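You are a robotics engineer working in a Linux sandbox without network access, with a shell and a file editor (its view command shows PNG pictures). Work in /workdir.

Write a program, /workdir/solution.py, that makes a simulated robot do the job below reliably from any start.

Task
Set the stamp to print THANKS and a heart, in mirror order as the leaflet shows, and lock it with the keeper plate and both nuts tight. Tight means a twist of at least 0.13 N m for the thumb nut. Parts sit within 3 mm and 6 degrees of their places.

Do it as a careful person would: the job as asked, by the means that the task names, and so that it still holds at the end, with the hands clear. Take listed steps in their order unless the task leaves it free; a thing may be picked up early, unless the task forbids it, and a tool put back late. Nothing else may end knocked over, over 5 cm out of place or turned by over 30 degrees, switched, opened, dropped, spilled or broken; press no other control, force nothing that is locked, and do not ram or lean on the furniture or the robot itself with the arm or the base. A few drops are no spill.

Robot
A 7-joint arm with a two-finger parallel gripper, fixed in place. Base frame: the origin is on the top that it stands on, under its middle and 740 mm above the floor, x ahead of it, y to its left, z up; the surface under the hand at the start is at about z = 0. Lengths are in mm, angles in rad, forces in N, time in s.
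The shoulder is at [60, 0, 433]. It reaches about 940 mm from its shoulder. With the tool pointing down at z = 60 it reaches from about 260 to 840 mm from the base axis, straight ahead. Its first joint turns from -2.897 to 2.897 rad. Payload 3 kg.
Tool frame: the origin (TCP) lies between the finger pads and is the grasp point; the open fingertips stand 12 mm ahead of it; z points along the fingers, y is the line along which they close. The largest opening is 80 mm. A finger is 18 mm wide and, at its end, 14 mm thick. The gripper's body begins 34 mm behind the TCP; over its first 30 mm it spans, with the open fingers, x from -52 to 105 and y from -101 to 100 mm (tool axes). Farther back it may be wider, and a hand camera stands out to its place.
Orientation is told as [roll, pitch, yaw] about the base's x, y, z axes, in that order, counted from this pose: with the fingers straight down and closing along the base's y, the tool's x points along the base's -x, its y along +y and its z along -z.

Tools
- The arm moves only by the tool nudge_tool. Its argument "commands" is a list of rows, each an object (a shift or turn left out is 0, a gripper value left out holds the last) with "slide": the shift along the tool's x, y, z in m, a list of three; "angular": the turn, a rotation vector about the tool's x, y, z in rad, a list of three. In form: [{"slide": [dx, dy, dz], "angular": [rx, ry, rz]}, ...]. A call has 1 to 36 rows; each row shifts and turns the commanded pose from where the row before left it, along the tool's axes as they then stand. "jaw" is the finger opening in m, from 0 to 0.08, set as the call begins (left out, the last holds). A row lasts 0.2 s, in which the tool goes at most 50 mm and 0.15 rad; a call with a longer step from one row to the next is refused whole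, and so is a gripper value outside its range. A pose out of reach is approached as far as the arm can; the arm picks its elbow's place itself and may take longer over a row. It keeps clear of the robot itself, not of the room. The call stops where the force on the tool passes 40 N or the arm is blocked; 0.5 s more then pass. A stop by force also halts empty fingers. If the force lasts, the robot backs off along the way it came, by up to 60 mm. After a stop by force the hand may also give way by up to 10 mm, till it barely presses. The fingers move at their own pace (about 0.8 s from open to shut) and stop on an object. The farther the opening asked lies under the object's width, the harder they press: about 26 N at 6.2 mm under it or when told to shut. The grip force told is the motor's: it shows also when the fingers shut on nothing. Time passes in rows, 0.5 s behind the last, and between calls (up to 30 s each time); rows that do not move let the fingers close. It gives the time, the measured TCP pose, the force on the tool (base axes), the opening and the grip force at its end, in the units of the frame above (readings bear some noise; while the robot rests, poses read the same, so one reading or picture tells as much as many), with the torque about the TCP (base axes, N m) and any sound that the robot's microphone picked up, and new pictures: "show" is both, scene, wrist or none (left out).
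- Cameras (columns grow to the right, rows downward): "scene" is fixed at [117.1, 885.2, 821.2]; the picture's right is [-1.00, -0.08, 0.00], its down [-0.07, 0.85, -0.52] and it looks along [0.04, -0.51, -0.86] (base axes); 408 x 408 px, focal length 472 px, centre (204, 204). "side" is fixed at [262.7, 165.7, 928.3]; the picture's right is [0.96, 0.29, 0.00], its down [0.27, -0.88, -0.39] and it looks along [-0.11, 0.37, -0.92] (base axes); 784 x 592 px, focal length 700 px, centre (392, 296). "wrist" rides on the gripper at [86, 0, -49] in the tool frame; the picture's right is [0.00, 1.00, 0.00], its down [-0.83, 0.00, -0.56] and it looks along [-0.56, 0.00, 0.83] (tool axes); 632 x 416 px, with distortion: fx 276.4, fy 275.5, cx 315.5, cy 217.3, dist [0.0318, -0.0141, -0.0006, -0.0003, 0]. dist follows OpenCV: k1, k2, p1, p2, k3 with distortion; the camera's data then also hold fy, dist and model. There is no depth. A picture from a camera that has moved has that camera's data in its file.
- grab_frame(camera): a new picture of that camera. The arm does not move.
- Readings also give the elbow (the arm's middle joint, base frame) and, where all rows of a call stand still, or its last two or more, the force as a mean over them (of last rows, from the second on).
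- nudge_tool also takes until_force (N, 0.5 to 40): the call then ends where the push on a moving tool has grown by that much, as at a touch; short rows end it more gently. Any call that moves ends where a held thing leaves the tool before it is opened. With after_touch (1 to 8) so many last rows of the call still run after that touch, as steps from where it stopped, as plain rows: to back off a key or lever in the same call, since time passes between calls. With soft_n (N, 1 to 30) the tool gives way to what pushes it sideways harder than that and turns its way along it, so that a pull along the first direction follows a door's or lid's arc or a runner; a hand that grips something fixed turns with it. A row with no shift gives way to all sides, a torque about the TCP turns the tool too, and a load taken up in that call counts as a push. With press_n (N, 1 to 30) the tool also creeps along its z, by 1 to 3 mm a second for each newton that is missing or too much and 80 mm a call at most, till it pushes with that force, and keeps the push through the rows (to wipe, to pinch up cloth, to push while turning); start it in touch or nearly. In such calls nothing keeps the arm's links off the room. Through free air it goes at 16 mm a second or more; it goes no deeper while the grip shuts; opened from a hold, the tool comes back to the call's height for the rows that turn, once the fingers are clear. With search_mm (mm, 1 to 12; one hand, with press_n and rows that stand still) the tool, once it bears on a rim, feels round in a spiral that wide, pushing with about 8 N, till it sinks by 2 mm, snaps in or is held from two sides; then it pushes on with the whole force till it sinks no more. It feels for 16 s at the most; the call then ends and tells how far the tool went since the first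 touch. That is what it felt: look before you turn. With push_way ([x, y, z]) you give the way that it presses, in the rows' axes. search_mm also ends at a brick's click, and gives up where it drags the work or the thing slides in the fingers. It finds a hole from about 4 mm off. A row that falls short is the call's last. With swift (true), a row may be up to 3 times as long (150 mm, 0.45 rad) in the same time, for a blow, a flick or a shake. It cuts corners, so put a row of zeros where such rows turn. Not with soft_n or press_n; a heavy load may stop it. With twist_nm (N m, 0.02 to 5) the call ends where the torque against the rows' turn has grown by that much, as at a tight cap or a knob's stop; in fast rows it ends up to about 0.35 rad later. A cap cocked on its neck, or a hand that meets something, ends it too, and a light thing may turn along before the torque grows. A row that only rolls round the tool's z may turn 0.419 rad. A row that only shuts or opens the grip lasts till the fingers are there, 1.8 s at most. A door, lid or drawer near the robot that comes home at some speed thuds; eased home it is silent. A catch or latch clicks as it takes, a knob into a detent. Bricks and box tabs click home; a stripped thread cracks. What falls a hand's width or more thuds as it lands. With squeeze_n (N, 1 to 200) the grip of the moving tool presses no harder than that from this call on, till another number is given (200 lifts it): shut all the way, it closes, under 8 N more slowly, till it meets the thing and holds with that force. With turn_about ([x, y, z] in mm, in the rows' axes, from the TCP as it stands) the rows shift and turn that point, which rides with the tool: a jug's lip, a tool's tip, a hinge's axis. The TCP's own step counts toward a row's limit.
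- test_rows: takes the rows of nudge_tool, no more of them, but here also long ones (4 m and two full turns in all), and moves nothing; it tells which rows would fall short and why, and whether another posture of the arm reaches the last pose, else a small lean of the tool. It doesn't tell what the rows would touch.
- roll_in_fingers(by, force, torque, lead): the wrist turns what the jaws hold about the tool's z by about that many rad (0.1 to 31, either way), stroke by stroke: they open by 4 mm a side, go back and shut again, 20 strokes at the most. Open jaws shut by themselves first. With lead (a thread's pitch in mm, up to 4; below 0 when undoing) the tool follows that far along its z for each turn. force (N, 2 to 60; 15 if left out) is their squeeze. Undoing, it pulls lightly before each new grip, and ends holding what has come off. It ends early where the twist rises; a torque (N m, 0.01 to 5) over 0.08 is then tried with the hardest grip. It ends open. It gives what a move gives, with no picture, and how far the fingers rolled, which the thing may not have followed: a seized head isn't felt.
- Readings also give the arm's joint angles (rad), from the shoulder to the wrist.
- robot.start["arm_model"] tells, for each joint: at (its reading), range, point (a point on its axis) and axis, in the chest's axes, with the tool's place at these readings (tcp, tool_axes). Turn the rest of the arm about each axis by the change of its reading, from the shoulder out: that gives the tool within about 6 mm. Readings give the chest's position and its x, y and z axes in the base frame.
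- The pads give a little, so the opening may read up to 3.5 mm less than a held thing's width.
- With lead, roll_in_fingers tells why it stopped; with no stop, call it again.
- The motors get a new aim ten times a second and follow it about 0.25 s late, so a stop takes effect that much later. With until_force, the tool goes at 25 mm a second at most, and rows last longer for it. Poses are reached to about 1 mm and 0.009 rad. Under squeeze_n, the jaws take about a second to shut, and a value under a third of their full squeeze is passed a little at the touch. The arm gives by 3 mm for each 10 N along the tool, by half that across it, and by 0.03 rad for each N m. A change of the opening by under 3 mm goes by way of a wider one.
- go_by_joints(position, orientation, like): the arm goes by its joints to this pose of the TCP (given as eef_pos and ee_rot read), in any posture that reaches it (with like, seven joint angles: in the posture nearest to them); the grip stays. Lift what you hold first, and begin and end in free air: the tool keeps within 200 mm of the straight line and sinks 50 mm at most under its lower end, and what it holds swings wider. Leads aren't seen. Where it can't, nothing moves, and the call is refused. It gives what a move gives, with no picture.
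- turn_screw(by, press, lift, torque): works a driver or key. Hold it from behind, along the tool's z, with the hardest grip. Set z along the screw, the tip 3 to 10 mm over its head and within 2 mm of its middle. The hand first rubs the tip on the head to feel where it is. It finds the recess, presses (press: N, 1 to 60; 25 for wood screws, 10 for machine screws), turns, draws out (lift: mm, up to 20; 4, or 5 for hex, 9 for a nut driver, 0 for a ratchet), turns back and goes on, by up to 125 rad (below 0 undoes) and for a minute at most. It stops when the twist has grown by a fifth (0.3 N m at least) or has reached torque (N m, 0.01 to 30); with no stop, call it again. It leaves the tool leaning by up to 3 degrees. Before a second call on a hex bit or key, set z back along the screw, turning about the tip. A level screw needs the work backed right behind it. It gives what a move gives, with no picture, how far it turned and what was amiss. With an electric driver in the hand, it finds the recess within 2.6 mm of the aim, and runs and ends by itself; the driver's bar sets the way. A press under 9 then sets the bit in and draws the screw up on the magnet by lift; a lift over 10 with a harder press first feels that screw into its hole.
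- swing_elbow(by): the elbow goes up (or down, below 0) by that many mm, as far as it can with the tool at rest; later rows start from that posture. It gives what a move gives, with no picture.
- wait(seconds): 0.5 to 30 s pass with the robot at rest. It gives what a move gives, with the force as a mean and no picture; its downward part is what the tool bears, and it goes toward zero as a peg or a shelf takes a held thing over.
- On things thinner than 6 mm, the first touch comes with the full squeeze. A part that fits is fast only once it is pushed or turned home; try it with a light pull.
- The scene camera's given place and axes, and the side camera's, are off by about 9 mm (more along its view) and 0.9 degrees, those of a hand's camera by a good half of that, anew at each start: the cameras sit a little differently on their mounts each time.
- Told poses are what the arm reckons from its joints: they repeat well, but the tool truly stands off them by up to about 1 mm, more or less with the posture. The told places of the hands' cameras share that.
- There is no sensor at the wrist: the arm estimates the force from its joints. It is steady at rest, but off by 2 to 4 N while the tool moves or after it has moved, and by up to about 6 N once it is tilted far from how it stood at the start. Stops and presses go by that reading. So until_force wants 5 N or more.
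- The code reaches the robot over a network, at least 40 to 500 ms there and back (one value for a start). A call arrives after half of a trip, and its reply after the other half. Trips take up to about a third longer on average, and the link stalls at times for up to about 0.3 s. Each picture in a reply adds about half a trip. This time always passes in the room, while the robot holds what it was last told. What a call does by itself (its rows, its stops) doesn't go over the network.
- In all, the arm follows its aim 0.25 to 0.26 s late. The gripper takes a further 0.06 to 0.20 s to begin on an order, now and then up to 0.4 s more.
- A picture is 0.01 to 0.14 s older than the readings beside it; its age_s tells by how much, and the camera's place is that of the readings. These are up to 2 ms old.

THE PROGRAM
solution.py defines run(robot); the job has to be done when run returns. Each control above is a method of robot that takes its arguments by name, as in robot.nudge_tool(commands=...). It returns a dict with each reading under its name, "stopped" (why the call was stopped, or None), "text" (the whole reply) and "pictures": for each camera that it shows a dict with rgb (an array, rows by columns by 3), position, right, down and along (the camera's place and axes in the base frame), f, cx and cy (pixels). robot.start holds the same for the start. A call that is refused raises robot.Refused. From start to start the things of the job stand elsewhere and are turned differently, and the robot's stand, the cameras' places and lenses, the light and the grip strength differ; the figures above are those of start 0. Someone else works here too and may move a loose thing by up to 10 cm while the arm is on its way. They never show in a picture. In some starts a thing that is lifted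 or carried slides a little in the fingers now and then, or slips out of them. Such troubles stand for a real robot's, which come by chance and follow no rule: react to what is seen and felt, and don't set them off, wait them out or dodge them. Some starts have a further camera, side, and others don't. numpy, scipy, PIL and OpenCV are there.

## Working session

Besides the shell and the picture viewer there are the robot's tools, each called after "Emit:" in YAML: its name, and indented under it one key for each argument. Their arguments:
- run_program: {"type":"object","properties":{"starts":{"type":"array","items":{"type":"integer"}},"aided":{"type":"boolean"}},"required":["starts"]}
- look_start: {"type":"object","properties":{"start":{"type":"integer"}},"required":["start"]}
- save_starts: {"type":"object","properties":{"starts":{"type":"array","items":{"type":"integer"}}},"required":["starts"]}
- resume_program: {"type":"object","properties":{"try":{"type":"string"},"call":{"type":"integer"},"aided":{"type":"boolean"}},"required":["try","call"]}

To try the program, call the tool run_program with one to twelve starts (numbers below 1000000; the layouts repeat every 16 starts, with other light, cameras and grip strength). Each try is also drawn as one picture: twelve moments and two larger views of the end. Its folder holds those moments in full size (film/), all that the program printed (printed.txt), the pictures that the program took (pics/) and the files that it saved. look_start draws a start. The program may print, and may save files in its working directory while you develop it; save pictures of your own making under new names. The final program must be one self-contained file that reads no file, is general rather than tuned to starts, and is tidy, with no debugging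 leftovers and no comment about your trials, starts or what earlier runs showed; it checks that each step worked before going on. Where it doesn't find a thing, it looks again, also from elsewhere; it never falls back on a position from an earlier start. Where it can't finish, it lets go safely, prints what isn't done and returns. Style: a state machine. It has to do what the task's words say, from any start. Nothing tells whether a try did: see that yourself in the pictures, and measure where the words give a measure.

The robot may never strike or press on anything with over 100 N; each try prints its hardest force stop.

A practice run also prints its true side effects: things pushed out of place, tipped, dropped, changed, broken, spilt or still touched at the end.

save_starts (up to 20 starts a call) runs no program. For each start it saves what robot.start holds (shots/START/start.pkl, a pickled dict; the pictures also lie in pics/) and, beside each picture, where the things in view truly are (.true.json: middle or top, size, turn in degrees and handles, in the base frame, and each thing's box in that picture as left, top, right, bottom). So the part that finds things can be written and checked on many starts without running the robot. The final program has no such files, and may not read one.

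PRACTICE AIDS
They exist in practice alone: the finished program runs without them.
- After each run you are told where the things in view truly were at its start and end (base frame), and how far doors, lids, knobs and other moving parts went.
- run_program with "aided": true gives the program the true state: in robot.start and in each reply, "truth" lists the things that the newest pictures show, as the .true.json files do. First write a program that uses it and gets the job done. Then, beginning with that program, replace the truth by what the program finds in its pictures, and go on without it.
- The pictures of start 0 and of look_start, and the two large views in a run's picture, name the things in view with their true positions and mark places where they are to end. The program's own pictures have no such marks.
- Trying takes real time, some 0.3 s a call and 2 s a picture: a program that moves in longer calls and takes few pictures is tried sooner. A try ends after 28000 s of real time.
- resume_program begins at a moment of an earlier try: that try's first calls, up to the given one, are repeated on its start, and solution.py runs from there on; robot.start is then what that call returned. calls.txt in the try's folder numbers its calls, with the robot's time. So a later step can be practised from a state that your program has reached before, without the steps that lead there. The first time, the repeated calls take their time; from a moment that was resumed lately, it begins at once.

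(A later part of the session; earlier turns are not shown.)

```bash
cd /workdir && sed -n 1,520p dev/src/p4.py
```

```text
# ---------------------------------------------------------------------------------------------
# Grips and viewpoints
# ---------------------------------------------------------------------------------------------

PITCH_RANGE = (-0.42, 0.75)            # of the tool, with its fingertips at the table
PAD = np.array([(x, 0, z) for x in np.arange(-8.5, 9) for z in np.arange(-11.5, 12)])   # 1 mm cells

# Choices for a grip, each with its cost: the height of the fingertips over the part's underside,
# their offset from its middle (across and along their closing), how much wider than the part they
# open, and their roll and yaw against it.
SQUARE = {(0, 0): 0}
ASKEW = {(roll, yaw): 12 * abs(roll) + 7 * abs(yaw) for roll in (0, 0.3, -0.3) for yaw in (0, 0.3, -0.3, 0.55, -0.55)}
GRIP_CHOICES = {
    'block': ({9: 0, 16: 1.6, 2: 1}, {(-2, 0): 0, (3, 0): 0.2, (-7, 0): 1, (7, 0): 1}, {18: 0, 9: 1.1}, ASKEW),
    'nut': ({3: 0, 6: 1.5, 10: 1.5}, {(0, 0): 0}, {17: 0, 8: 1.1}, SQUARE),
    'plate': ({0.8: 0, 2.3: 1}, {(x, y): abs(x) / 10 for x in (0, 15, -15, 35, -35) for y in (0, 16.9, -16.9)},
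              {14: 0, 8: 1}, SQUARE),
}
HOVER = 50.0                           # from this far back the hand takes its last look at a part


@dataclass(eq=False)
class Grip:
    pose: np.ndarray                   # of the part, or one that is equal to it
    hold: np.ndarray                   # the tool's pose in the part's frame, once it is gripped
    skew: tuple                        # roll and yaw by which the fingers come askew to that
    width: float                       # what the shut fingers read
    opening: float
    direct: bool                       # the part can go to its place in this grip
    cost: float

    @property
    def stance(self):
        return stance_of(self.pose @ self.hold) + (0, 0, 0, self.skew[0], 0, self.skew[1])


def pinch(shape, hold, axis):
    """How wide a part is between pads that close along one of its axes, and the area they press."""
    pad = apply(hold, PAD)
    for corners in sorted(shape.pinches, key=lambda c: (c[0, axis] - c[1, axis], c[0, 2] - c[1, 2])):
        outside = np.delete(np.maximum(corners[0] - pad, pad - corners[1]), axis, 1).max(1)
        if outside.min() < 2 and abs(corners[:, axis].mean() - hold[axis, 3]) < 4:
            return np.ptp(corners[:, axis]), (outside < 0).sum()
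    return 0, 0


def righting(held):
    """The tool's pitch that brings a held part nearest to upright, and the tilt that is left."""
    pitch = np.clip(np.arctan2(held[0, 2], -held[2, 2]), *PITCH_RANGE)
    return pitch, tilt_of(pose_of([0, 0, 0, 0, pitch, 0]) @ held)


def grips_for(part, pitches):
    """The grips on a part, however it lies, with the fingers closing about level."""
    heights, offsets, gaps, skews = GRIP_CHOICES.get(part.name, GRIP_CHOICES['block'])
    extent = np.ptp(np.vstack(part.shape.pinches), axis=0)
    for pose, axis, side, pitch in itertools.product(equal_poses(part), range(3), (1, -1), pitches):
        closing = pose[:3, axis]
        if abs(closing[2]) > 0.35 or extent[axis] > 60:
            continue
        level = np.cross(closing, Z) / norm(closing[:2])
        up = np.cross(level, closing)
        tool = np.eye(4)
        tool[:3, :3] = np.c_[-side * level, side * closing, -up] @ rigid(turn=pitch * Y)[:3, :3]
        underside = np.abs(up @ pose[:3, :3]) @ np.minimum(part.shape.boxes[0][1] - part.shape.boxes[0][0], 30) / 2
        fingertips = 12 * np.cos(pitch) + 9 * abs(np.sin(pitch))
        tilt = righting(inv(tool) @ pose)[1]
        for height, offset in itertools.product(heights, offsets):
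            tool[:3, 3] = part.middle + np.dot(offset, (level, closing)) + (height + fingertips - underside) * up
            hold = inv(pose) @ tool
            width, area = pinch(part.shape, hold, axis)
            if area < 45:
                continue
            direct = axis == 1 and not pitch and tilt_of(pose) < (0.25 if part.name == 'plate' else 0.12) \
                and (offset == (-2, 0) and height > 8 if part.name in GLYPHS else not offset[1])
            passed = extent[axis] - 3 if part.name in GLYPHS and pose[2, 2] < 0.95 else width
            cost = heights[height] + offsets[offset] + 3 * abs(pitch) + 4 * abs(closing[2]) + 14 * tilt + 150 / area
            for gap, skew in itertools.product(gaps, skews):
                opening = passed + gap + 15 * max(map(abs, skew))
                plain = direct and not any(skew)
                yield Grip(pose, hold, skew, width, opening, plain, cost + gaps[gap] + skews[skew] + 8 * (not plain))


def stood_up(pose, level):
    """A leaning pose, set upright at a level."""
    axis = np.cross(pose[:3, 2], Z)
    turned = rigid(turn=axis * tilt_of(pose) / (norm(axis) + 1e-9)) @ pose
    return upright(*pose[:2, 3], level, yaw_of(turned))


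def settled(thing, table):
    """A measured pose with the noise taken out: level if nearly so, and on the table if near it.
    A nut looks alike from both sides and all round; it is taken as upward, with its y level."""
    pose = thing.pose
    if thing.name == 'nut':
        pose = pose @ NUT_OVER if pose[2, 2] < 0 else pose
        pose = pose @ rigid(turn=np.arctan2(pose[2, 1], pose[2, 0]) * Z)
    if tilt_of(pose) < (0.03 if thing.name == 'plate' else 0.1):
        pose = stood_up(pose, pose[2, 3])
    height = Thing(thing.name, pose).corners[:, 2].min() - table
    return rigid(-height * (height < 2.5) * Z) @ pose


def viewpoints(camera, point, away, pitches):
    """Stances from which the hand camera has the point just above the middle of its picture."""
    for pitch, turn in itertools.product(pitches, np.linspace(*YAW_RANGE, 15)[1:-1]):
        stance = np.array([0, 0, 0, 0, pitch, azimuth(point) + turn])
        stance[:3] = point - apply(pose_of(stance) @ camera.mount, away * np.array([0, -0.08, 1]))
        yield stance


# ---------------------------------------------------------------------------------------------
# The job
# ---------------------------------------------------------------------------------------------

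BLOCK_PITCH = 18.1
ENTRY_GAP = 2.5                        # a block goes in this far from its neighbour, then slides up
AIMS = ((0, 0), (0, 0), (0, 0.85), (0, -0.85), (-0.85, 0), (0.85, 0))    # of attempts to set a part
NUT_START = 25.1                       # height of a nut's underside where it meets the thread
NUT_SEAT = FRAME_TOP + PLATE_THICK
NUT_HOLD = 15.0                        # height of the TCP over a gripped nut's underside
NUT_OPENING = 29.0
THREAD_PITCH = 1.0
TIGHT = 0.13                           # N m
LIGHT_GRIP, TWIST_GRIP, FULL_GRIP = 10, 25, 200    # N
PATIENCE = 160                         # states that one step of the leaflet may take
CLOSE_VIEW = 270.0                     # a camera this near tells glyphs and edges for sure
SURE = 0.65                            # support of a model that fits what is there
LEAFLET_MARGIN = 14.0                  # once the camera is calibrated
LEAST_SLACK = -22.0                    # where nothing else will do, the hand feels its way this close


class State(Enum):
    SURVEY = auto()
    CALIBRATE = auto()
    CHOOSE = auto()
    APPROACH = auto()
    SEARCH = auto()
    EXAMINE = auto()
    FIND_PLATE = auto()
    GRIP = auto()
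    PUT_ASIDE = auto()
    SET_BLOCK = auto()
    SET_PLATE = auto()
    SET_NUT = auto()
    RUN_DOWN = auto()
    TIGHTEN = auto()
    INSPECT = auto()
    RECOVER = auto()
    GIVE_UP = auto()
    END = auto()


class Job:
    """Each state is the method of its name, and returns the next state."""

    def __init__(self, robot):
        self.robot, self.arm, self.room = robot, Arm(robot), Room()
        self.camera = self.arm.camera
        self.pairs = []                # stereo pairs of the survey
        self.frame = self.plate = self.rest = None
        self.bare = None               # a grid, and each cell's distance from clutter
        self.loose = []                # blocks and nuts that lie about
        self.lumps = []                # things that could be a part that has tumbled
        self.built = {}                # glyph, 'plate' or a stud's x: the part's pose in the frame
        self.twists = {}               # for each tight nut, the twist measured on it
        self.wanted = self.stud = self.part = self.plan = None
        self.held = None               # the pose, in the tool frame, of the part in the fingers
        self.spot = None               # a point to examine, and from how far
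        self.begin_step()

    def begin_step(self):
        self.effort = self.attempts = 0
        self.last_seen = None          # where the wanted part was
        self.searched = []             # spots examined since then
        self.there_before = [thing.place for thing in self.loose + self.lumps]
        self.failed_grips = []
        self.out_of_reach = []         # stances at the part's place that the arm found no way to
        self.heights = []              # of the nut in hand, before each stroke
        self.bites = []                # twists measured on it
        return State.CHOOSE

    def run(self, state=State.SURVEY):
        while state is not State.END:
            dbg('STATE', state.name, self.wanted, self.arm.reply['clock'])
            self.effort += 1
            try:
                following = getattr(self, state.name.lower())()
            except (Setback, self.robot.Refused) as trouble:
                print(f'{state.name} ({self.wanted}): {trouble}')
                dbg('SETBACK', trouble)
                self.effort += 4
                following = State.END if state is State.GIVE_UP else State.RECOVER
            state = State.GIVE_UP if self.effort > PATIENCE and following is not State.END else following

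    # -- what is where ------------------------------------------------------------------------

    def built_things(self):
        return [Thing(key if key in SHAPES else 'nut', self.frame.pose @ pose) for key, pose in self.built.items()]

    def fixtures(self):
        """The frame, the plate's rest, and the plate while it lies about."""
        away = 'plate' in self.built or (self.wanted == 'plate' and self.held is not None)
        return [self.frame, self.rest] + [self.plate] * (not away)

    def obstacles(self, but=None):
        things = self.fixtures() + self.built_things() + self.loose + self.lumps
        return solids_of(thing for thing in things if thing is not but)

    def warm_solids(self):
        return solids_of(t for t in [self.rest, *self.built_things(), *self.loose] if t.name != 'plate')

    def load_solids(self, view):
        return [] if self.held is None else Thing(self.part.name, view.tool @ self.held).solids

    def measure(self, view, thing):
        """Fits a loose part to a close view, and returns the support."""
        level = tilt_of(thing.pose) < 1e-3
        others = solids_of(t for t in self.fixtures() + self.built_things() if t is not thing)
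        seen = max((fit([view], thing, leeway, others + self.load_solids(view), reach)
                    for leeway, reach in ([(LEVEL, 4)] if level else [(NEARBY, 4), (3 * np.array(NEARBY), 9)])),
                   key=lambda seen: seen.support)
        dbg('   measure', thing.name, seen.pose[:3, 3], np.degrees(yaw_of(seen.pose)), np.degrees(tilt_of(seen.pose)), seen.support)
        thing.measured = seen.support > SURE
        if thing.measured:
            thing.pose = stood_up(seen.pose, thing.place[2]) if level else seen.pose
            thing.seen_from = norm(view.eye - thing.place)
        return seen.support * thing.measured

    def merge(self, view, grid, screens, known, found):
        """Joins things found in a view to those known, keeping of each the better sighting.
        Returns all of them, and those that this view has measured."""
        support = {thing: 0 for thing in found}
        for thing in found:
            stands_clear = not hidden(thing.place[None] + Z, view.eye, solids_of(self.fixtures()))[0]
            if thing.name != 'lump' and thing.seen_from < CLOSE_VIEW and stands_clear:
                support[thing] = self.measure(view, thing)
        kept = []
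        for old in known:
            away = norm(view.eye - old.place)
            twins = [new for new in found if apart(new.middle, old.middle) < 17]
            around = old.middle + box_points(slab(11, 11, 0, 10), 99)
            if away < CLOSE_VIEW and view.sees(around, screens).all() and grid.covers(old.place, 25):
                best = max((support[new] for new in twins), default=0)
                support[old] = self.measure(view, old) if old.measured else 0
                keep = support[old] > best + 0.02
            else:
                keep = all(old.seen_from < away and not new.measured for new in twins)
            if keep:
                kept.append(old)
                found = [new for new in found if new not in twins]
        return kept + found, [thing for thing in kept + found if support.get(thing)]

    def note(self, view):
        """Updates the loose parts and the lumps from a view. Returns the parts that it measured."""
        screens = self.room.screens + grown(solids_of(self.built_things()), 2) + self.load_solids(view)
        grid, level = Grid(view.ground(600), min(view.eye[2], 420), 1), self.room.table
        found = find_blocks(view, grid, level, screens) + find_nuts(view, grid, level, screens)
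        found = [thing for thing in found if thing.name not in self.built]
        self.loose, measured = self.merge(view, grid, screens, self.loose, found)
        self.loose = [thing for thing in self.loose if thing.measured or thing.seen_from > 0.8 * CLOSE_VIEW]
        screens = self.room.screens + self.load_solids(view)
        lumps = find_lumps(view, grid, level, screens + grown(self.warm_solids(), 4))
        lumps, _ = self.merge(view, grid, screens, self.lumps, lumps)
        self.lumps = [lump for lump in lumps if all(apart(lump.middle, t.middle) > 17 for t in self.loose)]
        dbg('   lumps', [t.place[:2].round().astype(int).tolist() for t in self.lumps])
        return measured

    def refit_frame(self, view):
        """Corrects the frame's pose from a view; false if it isn't where it was."""
        covers = self.room.screens + self.obstacles(but=self.frame) + self.load_solids(view)
        seen = fit([view], self.frame, (1.5, 1.5, 0.05, 1e-4, 1e-4, 0.02), covers, reach=5)
        dbg('   refit frame', twist_of(inv(self.frame.pose) @ seen.pose) * (1, 1, 1, 57, 57, 57), seen.support)
        if seen.support > 0.42:
            self.frame.pose = stood_up(seen.pose, self.room.table)
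        return seen.support > 0.42

    def locate_frame(self):
        """Looks at the whole frame, wherever near its last place it now stands."""
        for away in (220, 330):
            view = self.look_at(self.frame.place, away) or self.arm.look()
            if self.refit_frame(view):
                return view
            yaws = yaw_of(self.frame.pose) + np.arange(-np.pi / 2, np.pi / 2, 0.035)
            score, pose = find_outline(view, 'frame', self.room.table, self.frame.place, 130, self.room.screens, yaws)
            before, self.frame.pose = self.frame.pose, pose
            if score > 0.4 and self.refit_frame(view):
                return view
            self.frame.pose = before
        raise Setback('the frame is not where it was')

    def place_of(self, key):
        """Where a part belongs, as a pose in the frame."""
        if key == 'plate':
            return rigid(FRAME_TOP * Z)
        if key not in GLYPHS:
            return rigid((self.stud, 0, NUT_START) if key == 'nut' else (key, 0, NUT_SEAT))
        x = POCKET_END - BLOCK_LONG / 2 - 0.1 - BLOCK_PITCH * GLYPHS.index(key)
        if key == GLYPHS[-1] and GLYPHS[-2] in self.built:
            x = (self.built[GLYPHS[-2]][0, 3] - BLOCK_LONG / 2 - POCKET_END) / 2
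        return rigid((x, 0, POCKET_FLOOR))

    def misplaced(self, view, keys):
        """Measures built parts in a view; returns the keys of those that are not in their places."""
        things, wrong = dict(zip(self.built, self.built_things())), []
        for key in keys:
            thing = things[key]
            others = solids_of(t for t in things.values() if t is not thing) + self.frame.solids[1:]
            leeway = (1.5, 1, 0.05, 1e-3, 1e-3, 0.03) if key in GLYPHS else (1.5, 1.5, 2, 0.03, 0.03, 0.02)
            seen = fit([view], thing, leeway, others + self.room.screens)
            local = inv(self.frame.pose) @ seen.pose
            off = Thing(thing.name, local).corners - Thing(thing.name, self.place_of(key)).corners
            dbg('   built', key, twist_of(local) * (1, 1, 1, 57, 57, 57), norm(off, axis=1).max(), seen.support)
            in_the_way = key == GLYPHS[-2] and GLYPHS[-1] not in self.built and off[:, 0].mean() < -1.1
            if seen.support < 0.55 or norm(off, axis=1).max() > 3.4 or in_the_way:
                wrong.append(key)
            else:
                self.built[key] = stood_up(local, self.place_of(key)[2, 3])
        return wrong

    def verify(self, view, keys):
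        """Like `misplaced`, but looks a second time before it doubts a part."""
        wrong = self.misplaced(view, keys) if self.refit_frame(view) else keys
        return self.misplaced(self.locate_frame(), wrong) if wrong else []

    def lose(self, place):
        """Notes that the wanted part is not where it should be, and was last at this place."""
        self.last_seen, self.searched = np.r_[place[:2], self.room.table + 12], []

    # -- getting about ------------------------------------------------------------------------

    def front(self, opening=None, spacing=30):
        """Points on the fingers and on their load, in the tool frame."""
        points = [box_points(corners, spacing) for corners in finger_boxes(opening or self.arm.opening)]
        if self.held is not None:
            points += [apply(self.held, box_points(corners, spacing)) for corners in self.part.shape.boxes]
        return np.vstack(points)

    def way_to(self, goal, onward=(), opening=None):
        """A way to the goal that is free and that the arm can follow, and then onward; or None."""
        front = self.front(opening)
        floor = min(0, *(self.room.slack(stance, front) for stance in (goal, *onward)))
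        for way in itertools.islice(self.room.ways(self.arm.stance, goal, front), 8 * (floor >= LEAST_SLACK)):
            if self.arm.can_follow([*way, *onward], self.room, floor):
                return way
        return None

    def first_way(self, options, goals):
        """The first option that the arm has a way for, and that way; `goals` gives an option's
        arguments for `way_to`. Finding none, the arm unwinds and tries them once more."""
        for again, some in enumerate(itertools.tee(options)):
            if again and not self.unwind():
                break
            for option in some:
                way = self.way_to(*goals(option))
                if way is not None:
                    return option, way
        return None, None

    def lift(self):
        """Draws the hand back, and up over what lies on the table, as far as it will go."""
        back = backed(self.arm.aim, 20)
        way = [self.arm.aim, back, self.room.lifted(back, self.front())]
        return self.arm.nudge(spread(way, CARRYING, 1), rests=1)

    def unwind(self):
        if self.room.lifted(self.arm.stance, self.front())[2] > self.arm.stance[2]:
            self.lift()
        unwound = self.arm.unwind(self.room, self.front())
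        dbg('   unwind', unwound, self.arm.joints, self.arm.stance)
        return unwound

    def follow(self, way, look=False, **options):
        """Moves along a way; warily, if it begins or ends near a leaflet or a wall."""
        if min(self.room.gap(apply(pose_of(end), HAND), 0) for end in (self.arm.aim, way[-1])) < -4:
            options['until_force'] = 12
        return self.arm.move(way, BRISK if self.held is None else CARRYING, look, **options)

    def go(self, goal, look=False, **options):
        _, way = self.first_way([goal], lambda stance: [stance])
        if way is None:
            raise Setback('no free way')
        return self.follow(way, look, **options)

    def look_at(self, point, away, yaw=None, pitches=(0.15, 0.45, -0.15), unlike=()):
        """A view of a point from the free stance whose yaw is nearest to the one given, and from
        elsewhere than the views `unlike`; or None."""
        front, options = self.front(), []
        for stance in viewpoints(self.camera, point, away, pitches):
            stance = self.room.lifted(stance, front)
            eye = (pose_of(stance) @ self.camera.mount)[:3, 3]
            slack = self.room.slack(stance, front)
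            if slack > 0 and not hidden(point[None] + 10 * Z, eye, self.room.screens)[0]:
                turn = stance[5] - self.arm.stance[5] if yaw is None else wrap(stance[5] - yaw)
                alike = sum(max(130 - norm(eye - view.eye), 0) for view in unlike)
                options.append((abs(turn) + 2 * abs(stance[4] - pitches[0]) - min(slack - 4, 0) + alike / 20, stance))
        _, way = self.first_way(sorted(options, key=lambda option: option[0])[:10], lambda option: option[1:])
        return way and self.follow(way, look=True)

    def draw_back(self, by, look=False):
        return self.follow([backed(self.arm.aim, by)], look)

    # -- states: finding out how things stand -------------------------------------------------

    def survey(self):
        """Looks over the table from above the leaflets, until frame, plate and a leaflet are found."""
        self.arm.move([np.r_[self.arm.aim[:2], 400, self.arm.aim[3:]]], jaw=0.004)
        scene = self.robot.start['pictures']['scene']
        middle = scene['position'] - scene['along'] * scene['position'][2] / scene['along'][2]
        bearing, radius, best, done = azimuth(middle), 430.0, {}, []
        for count, offset in enumerate((0, 0, -0.5, 0.5, -1.0, 1.0, -1.5, 1.5, -2.0, 2.0)):
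            station = np.clip(bearing + offset, -2.3, 1.85)
            if count >= 4 and len(best) == 2 and self.room.leaflets:
                break
            if all(abs(station - other) > 0.22 for other in done):
                done.append(station)
                self.pairs.append(self.stereo_pair(station, radius + 4 * (self.effort % 11)))
            if count >= 3:
                self.room.leaflets = find_leaflets(self.pairs)
                best = self.find_frame_and_plate()
            elif not count:
                score, pose = find_outline(self.pairs[-1][0], 'plate', REST_TOP, self.pairs[-1][0].ground(600), 340)
                if score > 0.6:
                    bearing = azimuth(pose[:3, 3]) + 0.1
                    radius = np.clip(norm((pose[:3, 3] - SHOULDER)[:2]), 430, 500)
        if len(best) < 2:
            raise Setback('frame and plate were not both found')
        self.frame, self.plate = best['frame'], best['plate']
        dbg('   found', self.frame.place, self.plate.place, [(p[:2, 3].round(), round(np.degrees(yaw_of(p))), round(l), round(r)) for p, l, r in self.room.leaflets])
        return State.CALIBRATE

    def stereo_pair(self, bearing, radius):
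        def stance(bearing, radius):
            return np.r_[SHOULDER[:2] + radius * heading(bearing)[:2], 400, 0, 0.3, bearing]

        arc = [stance(b, radius) for b in np.linspace(azimuth(self.arm.aim), bearing, 5)[1:]]
        way = [s + (self.arm.aim - stance(azimuth(self.arm.aim), radius)) * share
               for s, share in zip(arc, (0.75, 0.5, 0.25, 0))]
        return self.arm.move(way, look=True), self.arm.move([stance(bearing, radius + 60)], look=True)

    def find_frame_and_plate(self):
        found = {}
        for name, z in (('plate', REST_TOP), ('frame', 0)):
            screens = grown(self.room.solids + solids_of(found.values()), 10)
            score, pose = max((find_outline(view, name, z, view.ground(600), 340, screens) for view, _ in self.pairs),
                              key=lambda match: match[0])
            dbg('   outline', name, score, pose[:3, 3])
            if score > 0.6:
                found[name] = Thing(name, pose)
        return found

    def calibrate(self):
        """Views the frame from all sides to learn how the camera sits, then maps the table."""
        far = [view for pair in self.pairs for view in pair]
        turns = [yaw_of(self.frame.pose) + quarter * np.pi / 2 for quarter in range(4)]
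        turns.sort(key=lambda yaw: stance_of(upright(*self.frame.place, yaw) @ rigid(turn=np.pi * Y))[5])
        near = [self.look_at(self.frame.place, 200, yaw, pitches) or self.arm.look()
                for yaw, pitches in zip(turns, itertools.cycle([(0, 0.3), (0.4, 0.15)]))]
        self.room.table, agreeing = calibrate(self.camera, far + near, [self.frame, self.plate], self.room.screens)
        dbg('   mount', self.camera.mount[:3, 3], self.room.table, agreeing, self.frame.place, np.degrees(yaw_of(self.frame.pose)))
        if agreeing < 5:
            raise Setback('the views of the frame do not agree')
        self.camera.mount_error, self.room.margin = 1.0, LEAFLET_MARGIN
        self.room.leaflets = find_leaflets(self.pairs) or self.room.leaflets
        dbg('   leaflets', [apply(p, [(l, 0, 0), (r, 0, 0)])[:, :2].round().ravel() for p, l, r in self.room.leaflets])
        if self.room.leaflets:
            pose, *_ = min(self.room.leaflets, key=lambda l: distance(self.frame.place[None], [leaflet_solid(*l)])[0])
            if np.cos(yaw_of(pose) - yaw_of(self.frame.pose)) < 0:
                self.frame.pose = self.frame.pose @ FLIP
        self.rest = Thing('rest', self.plate.pose @ rigid(-REST_TOP * Z))
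        self.map_table(far)
        for view in far + near:
            self.note(view)
        dbg('   loose', [(t.name, t.place[:2].round().tolist(), bool(t.measured)) for t in self.loose])
        return self.begin_step()

    def map_table(self, views):
        patches = [view.flatten(Grid(self.frame.place, 200, 4), 0, self.room.screens) for view in views]
        self.camera.table_colour += np.median(np.vstack([colours[seen] for colours, seen in patches]), 0)
        grid = Grid(self.frame.place, 700, 4)
        seen, bare = np.sum([bare_table(view, grid, self.room.screens) for view in views], 0)
        bare = cv2.morphologyEx(((bare > 0) & (2 * bare >= seen)).astype(np.uint8), cv2.MORPH_OPEN, np.ones((3, 3)))
        regions = cv2.connectedComponents(bare)[1]
        around = apply(self.frame.pose, rectangle(160, 70, 0, 10)[0])
        table = np.isin(regions, grid.read(regions, around)) & (bare > 0)
        self.bare = grid, grid.step * cv2.distanceTransform(table.astype(np.uint8), cv2.DIST_L2, 5)
        if table.sum() > 1000:
            self.room.outline = np.insert(ConvexHull(grid.place(*np.nonzero(table))).equations, 2, 0, axis=1)

    def steps_left(self):
        return [key for key in (*GLYPHS, 'plate') if key not in self.built] \
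            + [stud for stud in (STUD_X, -STUD_X) if stud not in self.twists]

    def choose(self):
        """Takes up the next step of the leaflet that is not done."""
        if not self.steps_left():
            return State.INSPECT
        step = self.steps_left()[0]
        self.wanted, self.stud = (step, None) if step in SHAPES else ('nut', step)
        return State.RUN_DOWN if step in self.built else State.APPROACH

    def is_new(self, thing):
        return all(apart(thing.place, place) > 25 for place in self.there_before)

    def suspects(self):
        """Things that could be the wanted part in some odd pose."""
        return self.lumps + [thing for thing in self.loose
                             if not thing.measured or (thing.name != self.wanted and self.is_new(thing))]

    def search(self):
        """Picks the next spot to look at for the wanted part: where it was, things that are not
        made out yet, and then the whole table."""
        centre = self.frame.place if self.last_seen is None else self.last_seen
        spots = [(0, centre, 245)] * (self.last_seen is not None)
        for thing in self.suspects() * (self.wanted != 'plate'):
            unlikely = self.last_seen is not None and not self.is_new(thing)
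            odds = 300 * (1 - thing.scores.get(self.wanted, 0.6)) + 900 * unlikely
            spots.append((odds + norm(thing.place - centre) / 2, thing.middle, 180))
        grid, room = self.bare
        for point in Grid(centre, 520, 260).points(self.room.table):
```

```bash
cd /workdir && sed -n 520,1015p dev/src/p4.py
```

```text
        for point in Grid(centre, 520, 260).points(self.room.table):
            if grid.read(room, point + Grid((0, 0), 90, 30).points(0)).max() > 20:
                spots.append((450 + norm(point - centre) / 2, point, 400))
        for _, point, away in sorted(spots, key=lambda spot: spot[0]):
            if not any(norm(point - old) < 22 and away == old_away for old, old_away in self.searched):
                self.spot = point, away
                return State.EXAMINE
        return State.GIVE_UP

    def add_view(self, views, point, away):
        """Adds a view of a point from a new side; false if the hand gets nowhere to see it."""
        view = self.look_at(point, away, unlike=views) or self.look_at(point, away + 70, unlike=views)
        views += [view] * (view is not None)
        return view is not None

    def examine(self):
        """Looks at a spot; if a lump lies there, from three sides, to see if it is the wanted part."""
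        (point, away), self.spot = self.spot, None
        self.searched.append((point, away))
        views, lumpy = [], False
        while len(views) < 3 and (not views or lumpy or self.failed_grips) and self.add_view(views, point, away):
            if self.wanted == 'plate':
                self.plate.measured = False
                return State.FIND_PLATE
            self.note(views[-1])
            if away > 200:
                return State.APPROACH
            near = [thing.middle for thing in self.suspects() if apart(thing.place, point) < 32]
            lumpy = bool(near or (lumpy and self.failed_grips))
            point = min(near, key=lambda middle: norm(middle - point), default=point)
        if lumpy:
            self.searched.append((point, away))
            self.make_out(views, point)
        return State.APPROACH

    def make_out(self, views, point):
        """Tries whether the lump at a point is the wanted part, in any pose."""
        self.loose = [thing for thing in self.loose if apart(thing.middle, point) > 17]
        others = solids_of(t for t in self.fixtures() + self.built_things() if t.name in ('frame', 'plate'))
        seen, match = find_pose(views, self.wanted, point, self.warm_solids(), others + self.room.screens)
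        part = Thing(self.wanted, seen.pose, {self.wanted: match}, norm(views[0].eye - point), measured=True)
        height = part.middle[2] - self.room.table
        dbg('   pose', part.middle, np.degrees(tilt_of(part.pose)), height, match, seen.support)
        if match > 0.62 and seen.support > 0.55 and 2 < height < 45:
            part.pose = settled(part, self.room.table)
            self.loose.append(part)
            self.lumps = [lump for lump in self.lumps if apart(lump.middle, part.middle) > 25]

    def find_plate(self):
        """Looks for the plate's outline in the present view, then measures it from three sides,
        for it may lie at any height and lean on something."""
        view, screens = self.arm.look(), self.room.screens
        matches = [find_outline(view, 'plate', self.room.table + level, view.ground(500), 220, screens)
                   for level in (REST_TOP, 0, BLOCK_TOP)]
        score, pose = max(matches, key=lambda match: match[0])
        views = []
        while score > 0.45 and len(views) < 3 and self.add_view(views, pose[:3, 3], 230):
            pass
        if views:
            leans = [rigid(turn=(roll, pitch, 0)) for roll in (0, 0.3, -0.3) for pitch in (0, 0.1, -0.1)]
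            seen = max((fit(views, Thing('plate', pose @ lean), FREE, screens, reach=12)
                        for _, pose in matches for lean in leans), key=lambda seen: seen.support)
            dbg('   plate?', score, twist_of(seen.pose), np.degrees(tilt_of(seen.pose)), seen.support)
            if seen.support > 0.55:
                self.plate.pose, self.plate.measured = settled(Thing('plate', seen.pose), self.room.table), True
                return self.begin_step() if self.plate_is_set(views[-1]) else State.APPROACH
        return State.SEARCH

    def plate_is_set(self, view):
        """Counts the plate as built if a view shows it in its place."""
        self.built['plate'] = self.place_of('plate')
        if norm(self.plate.place - self.frame.place) > 25 or self.verify(view, ['plate']):
            del self.built['plate']
        return 'plate' in self.built

    # -- states: picking up -------------------------------------------------------------------

    def stances_at_place(self, name, held):
        """The stances that bring a part, held in this way, to its place; the handiest first."""
        turns = {'nut': np.arange(12) * np.pi / 6, 'plate': (0, np.pi)}.get(name, (0,))
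        options = []
        for turn in turns:
            stance = stance_of(self.frame.pose @ self.place_of(name) @ upright(0, 0, 0, turn) @ inv(held))
            slack = self.room.slack(stance, self.front(35))
            if slack > LEAST_SLACK / 2 and all(abs(stance[5] - old[5]) > 0.2 for old in self.out_of_reach):
                swing = abs(stance[5] - self.arm.stance[5]) + 0.7 * abs(stance[5] - azimuth(stance) - 0.8)
                options.append((swing - min(slack, 0), stance))
        return [stance for _, stance in sorted(options, key=lambda option: option[0])]

    def clearance(self, stance, points, but=None):
        """How near points of the hand come to things on the table, on their last bit of way down."""
        points = np.vstack([apply(pose_of(backed(stance, by)), points) for by in (0, 14)])
        points = points[points[:, 2] < self.room.table + 60]
        return distance(points, self.obstacles(but)).min()

    def grip_options(self, part, only_direct=False):
        """The grips that have room, best first; last of all those that use up the safety margin."""
        options, hands, tight = [], {}, []
        for grip in grips_for(part, (0,) if only_direct else (0, 0.25, -0.25, -0.12, 0.5, *PITCH_RANGE)):
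            if grip.direct or not only_direct:
                stance = grip.stance
                failures = sum(norm((stance - old) * (1, 1, 1, 40, 40, 40)) < 11 for old in self.failed_grips)
                options.append((grip.cost + 6 * failures + 0.3 * abs(stance[5] - self.arm.stance[5]), grip, stance))
        for cost, grip, stance in sorted(options, key=lambda option: option[0]):
            if grip.opening not in hands:
                hands[grip.opening] = self.front(grip.opening), np.vstack([self.front(grip.opening, 5), HAND])
            coarse, fine = hands[grip.opening]
            slack = self.room.slack(stance, coarse)
            if slack < LEAST_SLACK or (grip.direct and not self.stances_at_place(part.name, inv(grip.hold))):
                continue
            slack = min(slack, self.room.slack(backed(stance, HOVER), coarse))
            if slack < 0:
                tight.append((cost - slack, grip, fine))
            elif self.clearance(stance, fine, part) > 1.5:
                yield grip
        for _, grip, fine in sorted(tight, key=lambda option: option[0]) * (not only_direct):
            if self.clearance(grip.stance, fine, part) > 1.5:
                yield grip

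    def candidate(self):
        """The loose part that is most likely the wanted one. A lost nut is looked for at once."""
        if self.wanted == 'plate':
            return self.plate if self.plate.measured or self.last_seen is None else None
        named = [thing for thing in self.loose if thing.name == self.wanted]
        if self.stud == STUD_X and self.searched and len(named) < 2:
            return None
        near = apply(self.frame.pose, self.place_of(self.wanted)[:3, 3]) if self.last_seen is None else self.last_seen
        return min(named, key=lambda t: norm(t.place - near) / 300 - t.scores[t.name] - t.measured, default=None)

    def orient(self, part):
        """The faces of a nut look alike; which is its top follows from how it was last let go."""
        last = self.part or part
        if part.name == 'nut' == last.name and apart(part.middle, last.middle) < 60 \
                and part.pose[:3, 2] @ last.pose[:3, 2] < 0:
            part.pose = part.pose @ NUT_OVER

    def approach(self):
        """Hovers over the wanted part, ready to grip, and looks whether it is still there."""
        part = self.candidate()
        if part is None:
            return State.SEARCH
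        self.orient(part)
        self.last_seen = part.middle
        grip, way = self.first_way(
            itertools.islice(self.grip_options(part), 40),
            lambda grip: (backed(grip.stance, HOVER), [grip.stance], max(grip.opening, self.arm.opening)))
        if way is None:
            self.spot = part.middle, 180
            raise Setback('no grip has room')
        dbg('   grip', grip.stance, grip.direct, grip.width, grip.opening, grip.cost, len(way), self.room.slack(grip.stance, self.front()))
        self.failed_grips.append(grip.stance)
        view = self.follow(way, look=True, jaw=grip.opening / 1000)
        self.failed_grips.pop()
        if part is self.plate:
            if not self.measure(view, part):
                return State.SEARCH
        else:
            measured = self.note(view)
            if part in self.loose and part not in measured:
                self.loose.remove(part)
            named = [thing for thing in measured if thing.name == self.wanted]
            if not named and any(apart(lump.middle, part.middle) < 25 for lump in self.lumps):
                self.failed_grips.append(grip.stance)
                self.spot = part.middle, 180
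                return State.EXAMINE
            if not named:
                return State.APPROACH
            part = min(named, key=lambda thing: norm(thing.middle - self.last_seen))
            self.orient(part)
        fine = np.vstack([self.front(grip.opening, 5), HAND])
        for pose in equal_poses(part):
            moved, now = twist_of(inv(grip.pose) @ pose), replace(grip, pose=pose)
            if norm(moved[:3]) < 10 and norm(moved[3:]) < 0.2 and self.clearance(now.stance, fine, part) > 0.8 \
                    and self.room.slack(now.stance, self.front()) > min(self.room.slack(grip.stance, self.front()), 0) - 4:
                part.pose, self.part, self.plan = pose, part, now
                return State.GRIP
        return State.APPROACH

    def grip(self):
        """Goes down round the part, shuts the fingers and checks that it is between them."""
        grip, part, stance = self.plan, self.part, self.plan.stance
        self.failed_grips.append(stance)
        self.spot, part.measured = (part.middle, 180), False
        if part in self.loose:
            self.loose.remove(part)
        self.arm.settle(backed(stance, 26), 1.0)
        if self.arm.feel(26 * pose_of(stance)[:3, 2], 7) and norm((self.arm.stance - stance)[:3]) > 2.5:
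            raise Setback('the fingers met something on the way down')
        self.arm.settle(stance, 0.8)
        self.arm.jaws(0, squeeze_n=FULL_GRIP)
        dbg('   shut', self.arm.stance - stance, self.arm.opening, self.arm.reply['grip_force'])
        if abs(self.arm.opening - grip.width) > (10 if any(grip.skew) else 1.6):
            raise Setback(f'the fingers shut to {self.arm.opening} mm')
        self.failed_grips, self.spot, self.attempts = [], None, 0
        self.held = inv(grip.hold)
        self.held[[0, 2], 3] += (inv(self.arm.pose) @ pose_of(stance))[[0, 2], 3]
        if not grip.direct:
            return State.PUT_ASIDE
        return {'plate': State.SET_PLATE, 'nut': State.SET_NUT}.get(part.name, State.SET_BLOCK)

    def check_load(self, view):
        """Measures how the part sits in the fingers, where it may have slid or tipped."""
        pivot = np.array([0, 0, 5.0])
        shifts = sorted(itertools.product((0, -3, 3, -6, 6), (0, 3, -3, 6, 9, 12), (0, -0.15, 0.15, -0.35, 0.35)),
                        key=lambda shift: norm(np.array(shift) * (1, 0.6, 20)))
        best = None
        for dx, dz, tip in shifts:
            guess = view.tool @ rigid(pivot + (dx, 0, dz), tip * Y) @ rigid(-pivot) @ self.held
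            seen = fit([view], Thing(self.part.name, guess), (3, 0.3, 3, 0.005, 0.1, 0.005), reach=5)
            best = seen if best is None or seen.support > best.support else best
            if best.support > 0.72:
                break
        dbg('   load', twist_of(inv(view.tool @ self.held) @ best.pose) * (1, 1, 1, 57, 57, 57), best.support, self.arm.opening)
        if best.support < 0.55:
            raise Setback('the part is not in the fingers as it was')
        sight = (view.eye - best.pose[:3, 3]) / norm(view.eye - best.pose[:3, 3])
        nearer = (best.pose - view.tool @ self.held)[:3, 3] @ sight
        self.held = inv(view.tool) @ rigid(-nearer * sight * (abs(nearer) < 1.5)) @ best.pose
        slid = twist_of(self.plan.hold @ self.held)
        if norm(slid[:3]) > 7 or norm(slid[3:]) > 0.17:
            raise Setback('the part has slid too far in the fingers')

    def release(self, opening):
        self.arm.jaws(opening)
        self.part.pose, self.held = self.arm.pose @ self.held, None

    def free_places(self):
        """Spots of bare table near the frame, the handiest first."""
        grid, room = self.bare
        points = grid.points(self.room.table)[(room > 30).ravel()][::7]
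        radius = norm((points - SHOULDER)[:, :2], axis=1)
        spare = distance(points + 5 * Z, self.obstacles())
        cost = 0.6 * norm(points - self.frame.place, axis=1) + 0.6 * norm(points - self.arm.stance[:3], axis=1) \
            - 3 * np.minimum(spare, 80) - np.minimum(distance(points + 60 * Z, self.room.solids), 150)
        usable = (radius > 360) & (radius < 680) & (spare > 42)
        return points[usable][np.argsort(cost[usable])]

    def aside_stances(self):
        """Stances that set the held part on bare table, as upright as the hand can tilt it, and
        such that it can be gripped for its place from there."""
        pitch, tilt = righting(self.held)
        grid, room = self.bare
        front = self.front(self.arm.opening + 18, 8)
        points = np.vstack([front, HAND])
        for point, turn in itertools.product(self.free_places()[:400:8], (0, 0.6, -0.6, 1.3, -1.3, 2.2, -2.2)):
            yaw = self.arm.stance[5] + turn + azimuth(point) - azimuth(self.arm.stance)
            stance = np.r_[point, 0, pitch, yaw]
            heights = apply(pose_of(stance), points)[:, 2] - self.room.table
            stance = raised(stance, max(-heights[:len(front)].min(), 4.5 - heights[len(front):].min()))
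            low = apply(pose_of(stance), points)
            if grid.read(room, low[low[:, 2] < self.room.table + 26]).min() < 6 \
                    or self.room.slack(stance, front) < 0 or self.clearance(stance, points) < 6:
                continue
            stood = Thing(self.part.name, stood_up(pose_of(stance) @ self.held, self.room.table))
            held, self.held = self.held, None
            handy = tilt > 0.75 or any(self.grip_options(stood, only_direct=True))
            self.held = held
            if handy:
                yield stance

    def put_aside(self):
        """Sets the held part down on a free spot, to grip it anew."""
        stance, way = self.first_way(itertools.islice(self.aside_stances(), 12),
                                     lambda stance: (raised(stance, 45), [stance, backed(stance, 70)]))
        if way is None:
            raise Setback('no free spot')
        dbg('   aside', stance, np.degrees(righting(self.held)[1]))
        self.follow([*way, raised(stance, 14)])
        spare = apply(pose_of(stance), HAND)[:, 2].min() - self.room.table - 3
        self.arm.feel((0, 0, -14 - min(spare, 8)), 5)
        self.release(self.arm.opening + 18)
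        self.lose(self.part.middle)
        view = self.draw_back(55, look=True)
        if self.part is not self.plate:
            self.note(view)
        self.spot = (self.last_seen, 180) if tilt_of(self.part.pose) > 0.7 else None
        return State.APPROACH if self.spot is None else State.EXAMINE

    # -- states: building ---------------------------------------------------------------------

    def lower(self, lookout, entry, depth):
        """Measures the load and the frame from an offset to the load's place, goes to the entry
        offset and lowers it to a touch. Returns its height over its place, or None if it did not
        get down to a depth and has to be tried again."""
        name = self.part.name

        def shifted(stance, offset):
            return stance + np.r_[self.frame.pose[:3, :3] @ offset, 0, 0, 0]

        def stance_at(offset):
            pose = self.frame.pose @ self.place_of(name) @ upright(*offset, turn)
            return stance_of(pose @ inv(self.held), stance[5])

        stances = self.stances_at_place(name, self.held)[:4]
        stance, way = self.first_way(stances, lambda s: (shifted(s, lookout), [raised(s, lookout[2]), s]))
        if way is None:
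            self.out_of_reach += stances
            raise Setback('no way for the hand to the frame')
        turn = np.pi / 6 * round(yaw_of(inv(self.frame.pose) @ pose_of(stance) @ self.held) * 6 / np.pi)
        view = self.follow(way, look=True)
        self.check_load(view)
        if not self.refit_frame(view):
            self.locate_frame()
            return None
        entry = np.add(entry, (*AIMS[self.attempts], 0))
        self.follow([stance_at((*entry[:2], max(lookout[2] - 8, entry[2])))])
        self.arm.settle(stance_at(entry))
        self.arm.feel((0, 0, -entry[2] - 6), 6)
        off = twist_of(inv(self.frame.pose @ self.place_of(name)) @ self.arm.pose @ self.held)
        dbg('   down', off * (1, 1, 1, 57, 57, 57), self.arm.reply['ft_force'], self.arm.reply['stopped'] is not None)
        if off[2] < depth:
            return off[2]
        self.arm.move([stance_at(entry)], SLOW)
        self.attempts += 1
        if self.attempts == len(AIMS):
            raise Setback('the part does not go down into its place')
        return None

    def set_block(self):
        """Lowers the block into the pocket beside the row, slides it up and checks the row."""
        name, index = self.part.name, GLYPHS.index(self.part.name)
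        gap, clear = (0, 28) if name == GLYPHS[-1] else (ENTRY_GAP, 9)
        if gap and index:
            gap += max(self.place_of(GLYPHS[index - 1])[0, 3] - self.built[GLYPHS[index - 1]][0, 3], 0)
        if self.lower((-gap, 0, 38), (-gap, 0, clear), 3.7) is None:
            return State.SET_BLOCK
        if gap:
            home = (self.frame.pose @ self.place_of(name) - self.arm.pose @ self.held)[:2, 3] + self.arm.stance[:2]
            self.arm.move([np.r_[home, self.arm.stance[2] + 0.7, self.arm.aim[3:]]], SLOW)
            self.arm.settle(np.r_[home, self.arm.aim[2:]])
        self.release(33)
        self.built[name] = self.place_of(name)
        wrong = self.verify(self.draw_back(60, look=True), list(self.built))
        if not wrong:
            return self.begin_step()
        self.lose(apply(self.frame.pose, self.built[wrong[0]][:3, 3]))
        for key in wrong:
            del self.built[key]
        return State.CHOOSE

    def set_plate(self):
        """Lowers the plate over the blocks and the studs, and checks that it lies flat."""
        if self.lower((0, -60, 38), (0, 0, 22), 3) is None:
            return State.SET_PLATE
        self.release(56)
        self.lose(self.plate.place)
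        return self.begin_step() if self.plate_is_set(self.draw_back(90, look=True)) else State.SEARCH

    def set_nut(self):
        """Sets the nut on its stud. One that slides down without meeting the thread is turned over."""
        height = self.lower((0, 0, 22), (0, 0, 7), 1.9)
        if height is None:
            return State.SET_NUT
        if height < -3.5:
            self.held = self.held @ NUT_OVER
            raise Setback('the nut does not take the thread this way up')
        self.release(NUT_OPENING)
        self.built[self.stud] = self.place_of('nut')
        return State.RUN_DOWN

    def at_nut(self, yaw, lower=0.0):
        height = max(self.built[self.stud][2, 3] - lower, NUT_SEAT)
        return np.r_[apply(self.frame.pose, (self.stud, 0, height + NUT_HOLD)), 0, 0, yaw]

    def swing(self):
        """The lowest and the highest yaw between which the hand turns freely round the nut."""
        yaws = azimuth(self.at_nut(0)) + np.arange(-1.4, 2.85, 0.1)
        slacks = np.array([self.room.slack(self.at_nut(yaw), self.front()) for yaw in yaws])
        for floor in (0, LEAST_SLACK / 2):
            free = slacks > floor
            runs = np.split(np.arange(len(yaws)), np.nonzero(np.diff(free))[0] + 1)
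            widest = max(runs, key=lambda run: free[run].sum())
            if free[widest].sum() >= 15:
                return yaws[widest[0]], yaws[widest[-1]]
        raise Setback('no room to turn the nut')

    def open_round_nut(self, yaw):
        """Brings the open fingers round the nut on its stud, and measures how far down it is."""
        if norm(self.arm.stance[:3] - self.at_nut(yaw)[:3]) > 14:
            if not self.refit_frame(self.go(raised(self.at_nut(yaw), 30), look=True, jaw=NUT_OPENING / 1000)):
                self.locate_frame()
                raise Setback('the frame has moved')
            self.arm.settle(raised(self.at_nut(yaw), 14))
            if self.arm.feel((0, 0, -14), 7):
                raise Setback('the fingers met something on the way down')
        self.arm.settle(self.at_nut(self.arm.aim[5]), 1.2)
        view = self.arm.move([np.r_[self.arm.aim[:5], yaw]], look=True, turn=0.4)
        if not self.refit_frame(view):
            self.locate_frame()
            raise Setback('the frame has moved')
        nut = Thing('nut', self.frame.pose @ self.built[self.stud])
        seen = fit([view], nut, (0.3, 0.3, 3, 0.01, 0.01, 0.01), reach=5)
        dbg('   nut', apply(inv(self.frame.pose), seen.pose[:3, 3]), seen.support)
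        if seen.support < 0.6:
            self.lose(nut.place)
            del self.built[self.stud]
            raise Setback('the nut is not on the stud')
        self.built[self.stud] = rigid((self.stud, 0, seen.pose[2, 3] - self.frame.place[2]))
        self.arm.settle(self.at_nut(yaw))

    def run_down(self):
        """Spins the nut down its stud by one stroke, in a grip that slips once it is seated."""
        low, high = self.swing()
        self.open_round_nut(high)
        travel = THREAD_PITCH * (high - low) / (2 * np.pi)
        self.arm.jaws(0, squeeze_n=LIGHT_GRIP)
        self.arm.move([self.arm.aim + self.at_nut(low, travel + 0.3) - self.at_nut(high)], turn=0.3)
        self.arm.jaws(NUT_OPENING)
        self.heights.append(self.built[self.stud][2, 3] - NUT_SEAT)
        stalled = len(self.heights) > 2 and self.heights[-3] - self.heights[-1] < 0.7 * travel
        self.effort += 8 * stalled
        return State.TIGHTEN if self.heights[-1] < (2 if stalled else travel - 0.15) else State.RUN_DOWN

    def twist_on(self, look=False):
        """Turns the hand a little clockwise and returns the twist that it then bears."""
        self.arm.nudge([self.arm.aim - (0, 0, 0, 0, 0, 0.1)], show='wrist' if look else 'none')
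        return self.arm.reply['wrist_torque'][2]

    def tighten(self):
        """Twists the nut until the fingers slip round it. Each time its knurl bites, it wedges them
        apart; the twist is greatest there, so there it is measured and there the fingers let go."""
        low, high = self.swing()
        self.open_round_nut(high)
        idle = np.mean([self.twist_on() for _ in range(6)])
        self.open_round_nut(high)
        self.arm.jaws(0, squeeze_n=TWIST_GRIP)
        frame_yaw, widths, biting = yaw_of(self.frame.pose), [self.arm.opening], False
        for count in range(int((high - low) / 0.1)):
            twist = self.twist_on(look=count % 4 == 3) - idle
            if count % 4 == 3:
                self.refit_frame(View(self.camera, self.arm.reply))
            widths.append(self.arm.opening)
            biting = widths[-1] > widths[-2] + 0.2 and widths[-2] < min(widths[-5:]) + 0.2 and count > 1
            self.bites += [twist] * biting
            enough = len(self.bites) >= 3 and np.mean(self.bites) > TIGHT + 0.03
            if abs(wrap(yaw_of(self.frame.pose) - frame_yaw)) > 0.06 \
                    or (biting and (enough or self.arm.aim[5] < low + 0.95)):
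                break
        self.arm.jaws(NUT_OPENING)
        dbg('   twist', idle, np.array(self.bites), np.array(widths), self.arm.reply['grip_force'])
        self.effort += 4
        if not biting or len(self.bites) < 3:
            return State.TIGHTEN if self.bites else State.RUN_DOWN
        if np.mean(self.bites) < TIGHT and len(self.bites) < 12:
            return State.TIGHTEN
        self.twists[self.stud] = np.mean(self.bites)
        self.draw_back(50)
        return self.begin_step()

    def inspect(self):
        """Takes the hand away and looks the finished stamp over."""
        wrong = self.verify(self.locate_frame(), list(self.built))
        for key in wrong:
            print(f'Not done: {name_of(key)} does not seem to be in its place.')
        for key, twist in self.twists.items():
            print(f'Twist on {name_of(key)}: about {twist:.2f} N m' + ' - it may not be tight' * int(twist < TIGHT))
        if not wrong:
            print('The stamp is set and locked.')
        return State.END

    # -- states: when things go wrong ---------------------------------------------------------

    def recover(self):
        """Finds out whether the part is still in the fingers, and gets the hand clear."""
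        if self.bare is None:
            return State.SURVEY
        if self.held is not None:
            self.lose((self.arm.pose @ self.held)[:3, 3])
            self.arm.jaws(0)
            if self.arm.opening < 4:
                dbg('   DROPPED', self.arm.pose @ self.held[:, 3])
                self.held, self.spot = None, (self.last_seen, 245)
        elif self.arm.stance[2] < self.room.table + 70:
            self.arm.jaws(self.arm.opening + 10)
        self.lift()
        if self.held is not None:
            return State.PUT_ASIDE
        return State.CHOOSE if self.spot is None else State.EXAMINE

    def give_up(self):
        """Sets down what the hand holds, takes it away and says what is not done."""
        print('Not done:', ', '.join(map(name_of, self.steps_left())) or 'the last check')
        for _ in range(8):
            if self.held is None or self.arm.feel((0, 0, -60), 5):
                break
        self.arm.jaws(self.arm.opening + 10)
        self.draw_back(60)
        return State.END


def name_of(key):
    return {STUD_X: 'the first nut', -STUD_X: 'the second nut', 'plate': 'the plate'}.get(key, f'the {key} block')


def run(robot):
    Job(robot).run()
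```

```bash
cd /workdir && grep -n '^STRESS' solution.py; cat dev/stress.py; cat dev/hook.py; cat dev/sum.sh; ls runs | tail -8
```

```text
2176:STRESS = {'block':0.5,'plate':0.7,'nut':0.6}; STRESS_SEED = 0


# ---- development only: deliberate drops, to practise the recovery ----
_follow = Job.follow
_rng = None
_dropped = set()
def _stress_follow(self, way, look=False, **options):
    global _rng
    if _rng is None: _rng = np.random.default_rng(int(abs(self.robot.start['pictures']['scene']['position'].sum()) * 1000) + STRESS_SEED)
    key = (self.wanted, self.stud)
    stances = spread([self.arm.aim, *way], CARRYING, 0.14) if self.held is not None else []
    if len(stances) > 4 and key not in _dropped:
        _dropped.add(key)
        if _rng.random() < STRESS.get(self.wanted, STRESS['block']):
            n = _rng.integers(1, min(len(stances) - 1, 33))
            self.arm.nudge(stances[:n])
            self.arm.nudge(stances[n:n + 3], jaw=(self.arm.opening + 14) / 1000)
            raise Setback('INJECTED drop')
    return _follow(self, way, look, **options)
Job.follow = _stress_follow


# ---- development hook ----
import pickle as _pickle, time as _time, traceback as _tb, os as _os, json as _json, io as _io
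class _Logged:
    def __init__(s, robot):
        s._r = robot; s.Refused = robot.Refused; s.start = robot.start; s.log = []; s.base = 0; s._add('start', {}, robot.start)
    def _add(s, name, kw, reply):
        r = dict(reply)
        if r.get('pictures'):
            r['pictures'] = {c: {**p, 'rgb': cv2.imencode('.png', p['rgb'])[1]} for c, p in r['pictures'].items() if c == 'wrist'}
        s.log.append((name, kw, r))
    def __getattr__(s, name):
        f = getattr(s._r, name)
        def call(**kw):
            try: reply = f(**kw)
            except s.Refused as e:
                s.log.append((name, kw, str(e))); raise
            s._add(name, kw, reply); return reply
        return call
_LOG = _JOB = None
_SNAPS = []
def _plain(x):
    if isinstance(x, (Thing, Grip)): return {'__c': type(x).__name__, 'id': id(x), 'd': _plain(vars(x))}
    if isinstance(x, Grid): return {'__c': 'Grid', 'id': id(x), 'd': dict(vars(x))}
    if isinstance(x, dict): return {k: _plain(v) for k, v in x.items()}
    if isinstance(x, (list, tuple)): return type(x)(_plain(v) for v in x)
    if isinstance(x, np.ndarray): return x.copy() if x.size < 1000 else x
    if isinstance(x, set): return set(x)
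    return x
def _revive(x, seen):
    if isinstance(x, dict) and '__c' in x:
        if x['id'] not in seen:
            o = seen[x['id']] = object.__new__(globals()[x['__c']]); o.__dict__.update(_revive(x['d'], seen))
        return seen[x['id']]
    if isinstance(x, dict) and type(x) is dict: return {k: _revive(v, seen) for k, v in x.items()}
    if isinstance(x, (list, tuple)): return type(x)(_revive(v, seen) for v in x)
    return x
def _snapshot(job, state):
    return dict(call=_LOG.base + len(_LOG.log) - 1, state=state, aim=job.arm.aim.copy(), skeleton=vars(job.arm.skeleton), camera=_plain(vars(job.camera)), room=_plain(vars(job.room)),
                job=_plain({k: v for k, v in vars(job).items() if k not in ('robot', 'arm', 'room', 'camera', 'pairs')}))
def _restore(job, snap):
    seen = {}
    vars(job.camera).update(snap['camera']); vars(job.room).update(_revive(snap['room'], seen)); vars(job).update(_revive(snap['job'], seen))
    vars(job.arm.skeleton).update(snap.get('skeleton', {}))
    if snap['aim'] is not None: job.arm.aim = snap['aim']
def dbg(*a):
    if _LOG is None: print(*[np.round(x, 2) if isinstance(x, (np.ndarray, float, np.floating)) else x for x in a]); return
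    if a[0] == 'STATE': _SNAPS.append(_snapshot(_JOB, a[1]))
    with open('dbg.txt', 'a') as f:
        print(f'[{_LOG.base + len(_LOG.log)-1}]', *[np.round(x, 2) if isinstance(x, (np.ndarray, float, np.floating)) else x for x in a], file=f)
RESUME = None
#RESUME#
def run(robot):
    global _LOG, _JOB
    np.set_printoptions(precision=2, suppress=True, linewidth=200)
    _LOG = _Logged(robot)
    try:
        if RESUME is None:
            _JOB = Job(_LOG); _JOB.run()
        else:
            import base64, zlib
            snap = _pickle.loads(zlib.decompress(base64.b64decode(RESUME)))
            _LOG.base = snap['call']
            Camera.__init__ = Skeleton.__init__ = lambda s, reading: None
            _JOB = Job(_LOG); _restore(_JOB, snap)
            vars(_JOB.camera)['maps'] = cv2.initUndistortRectifyMap(_JOB.camera.lens, np.array([0.0318, -0.0141, -0.0006, -0.0003, 0]), None, _JOB.camera.lens, _JOB.camera.size, cv2.CV_32FC1)
            if 'experiment' in globals(): experiment(_JOB)
            else: _JOB.run(State[snap['state']])
    except Exception: dbg(_tb.format_exc()); raise
    finally:
        _pickle.dump(_LOG.log, open('log.pkl', 'wb')); _pickle.dump(_SNAPS, open('snaps.pkl', 'wb'))
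#!/bin/bash
# summary of a batch of runs
for d in $(ls -d /workdir/runs/$1* | sort -V); do echo "== $(basename $d) $(grep STATE $d/dbg.txt | tail -1)"; grep "SETBACK\|DROPPED\|Error\|STATE SEARCH" $d/dbg.txt | cut -c1-${3:-110} | head -${2:-6}; done
019_start7
020_start0
021_start0
022_start0
023_start10
023_start11
023_start8
023_start9
```

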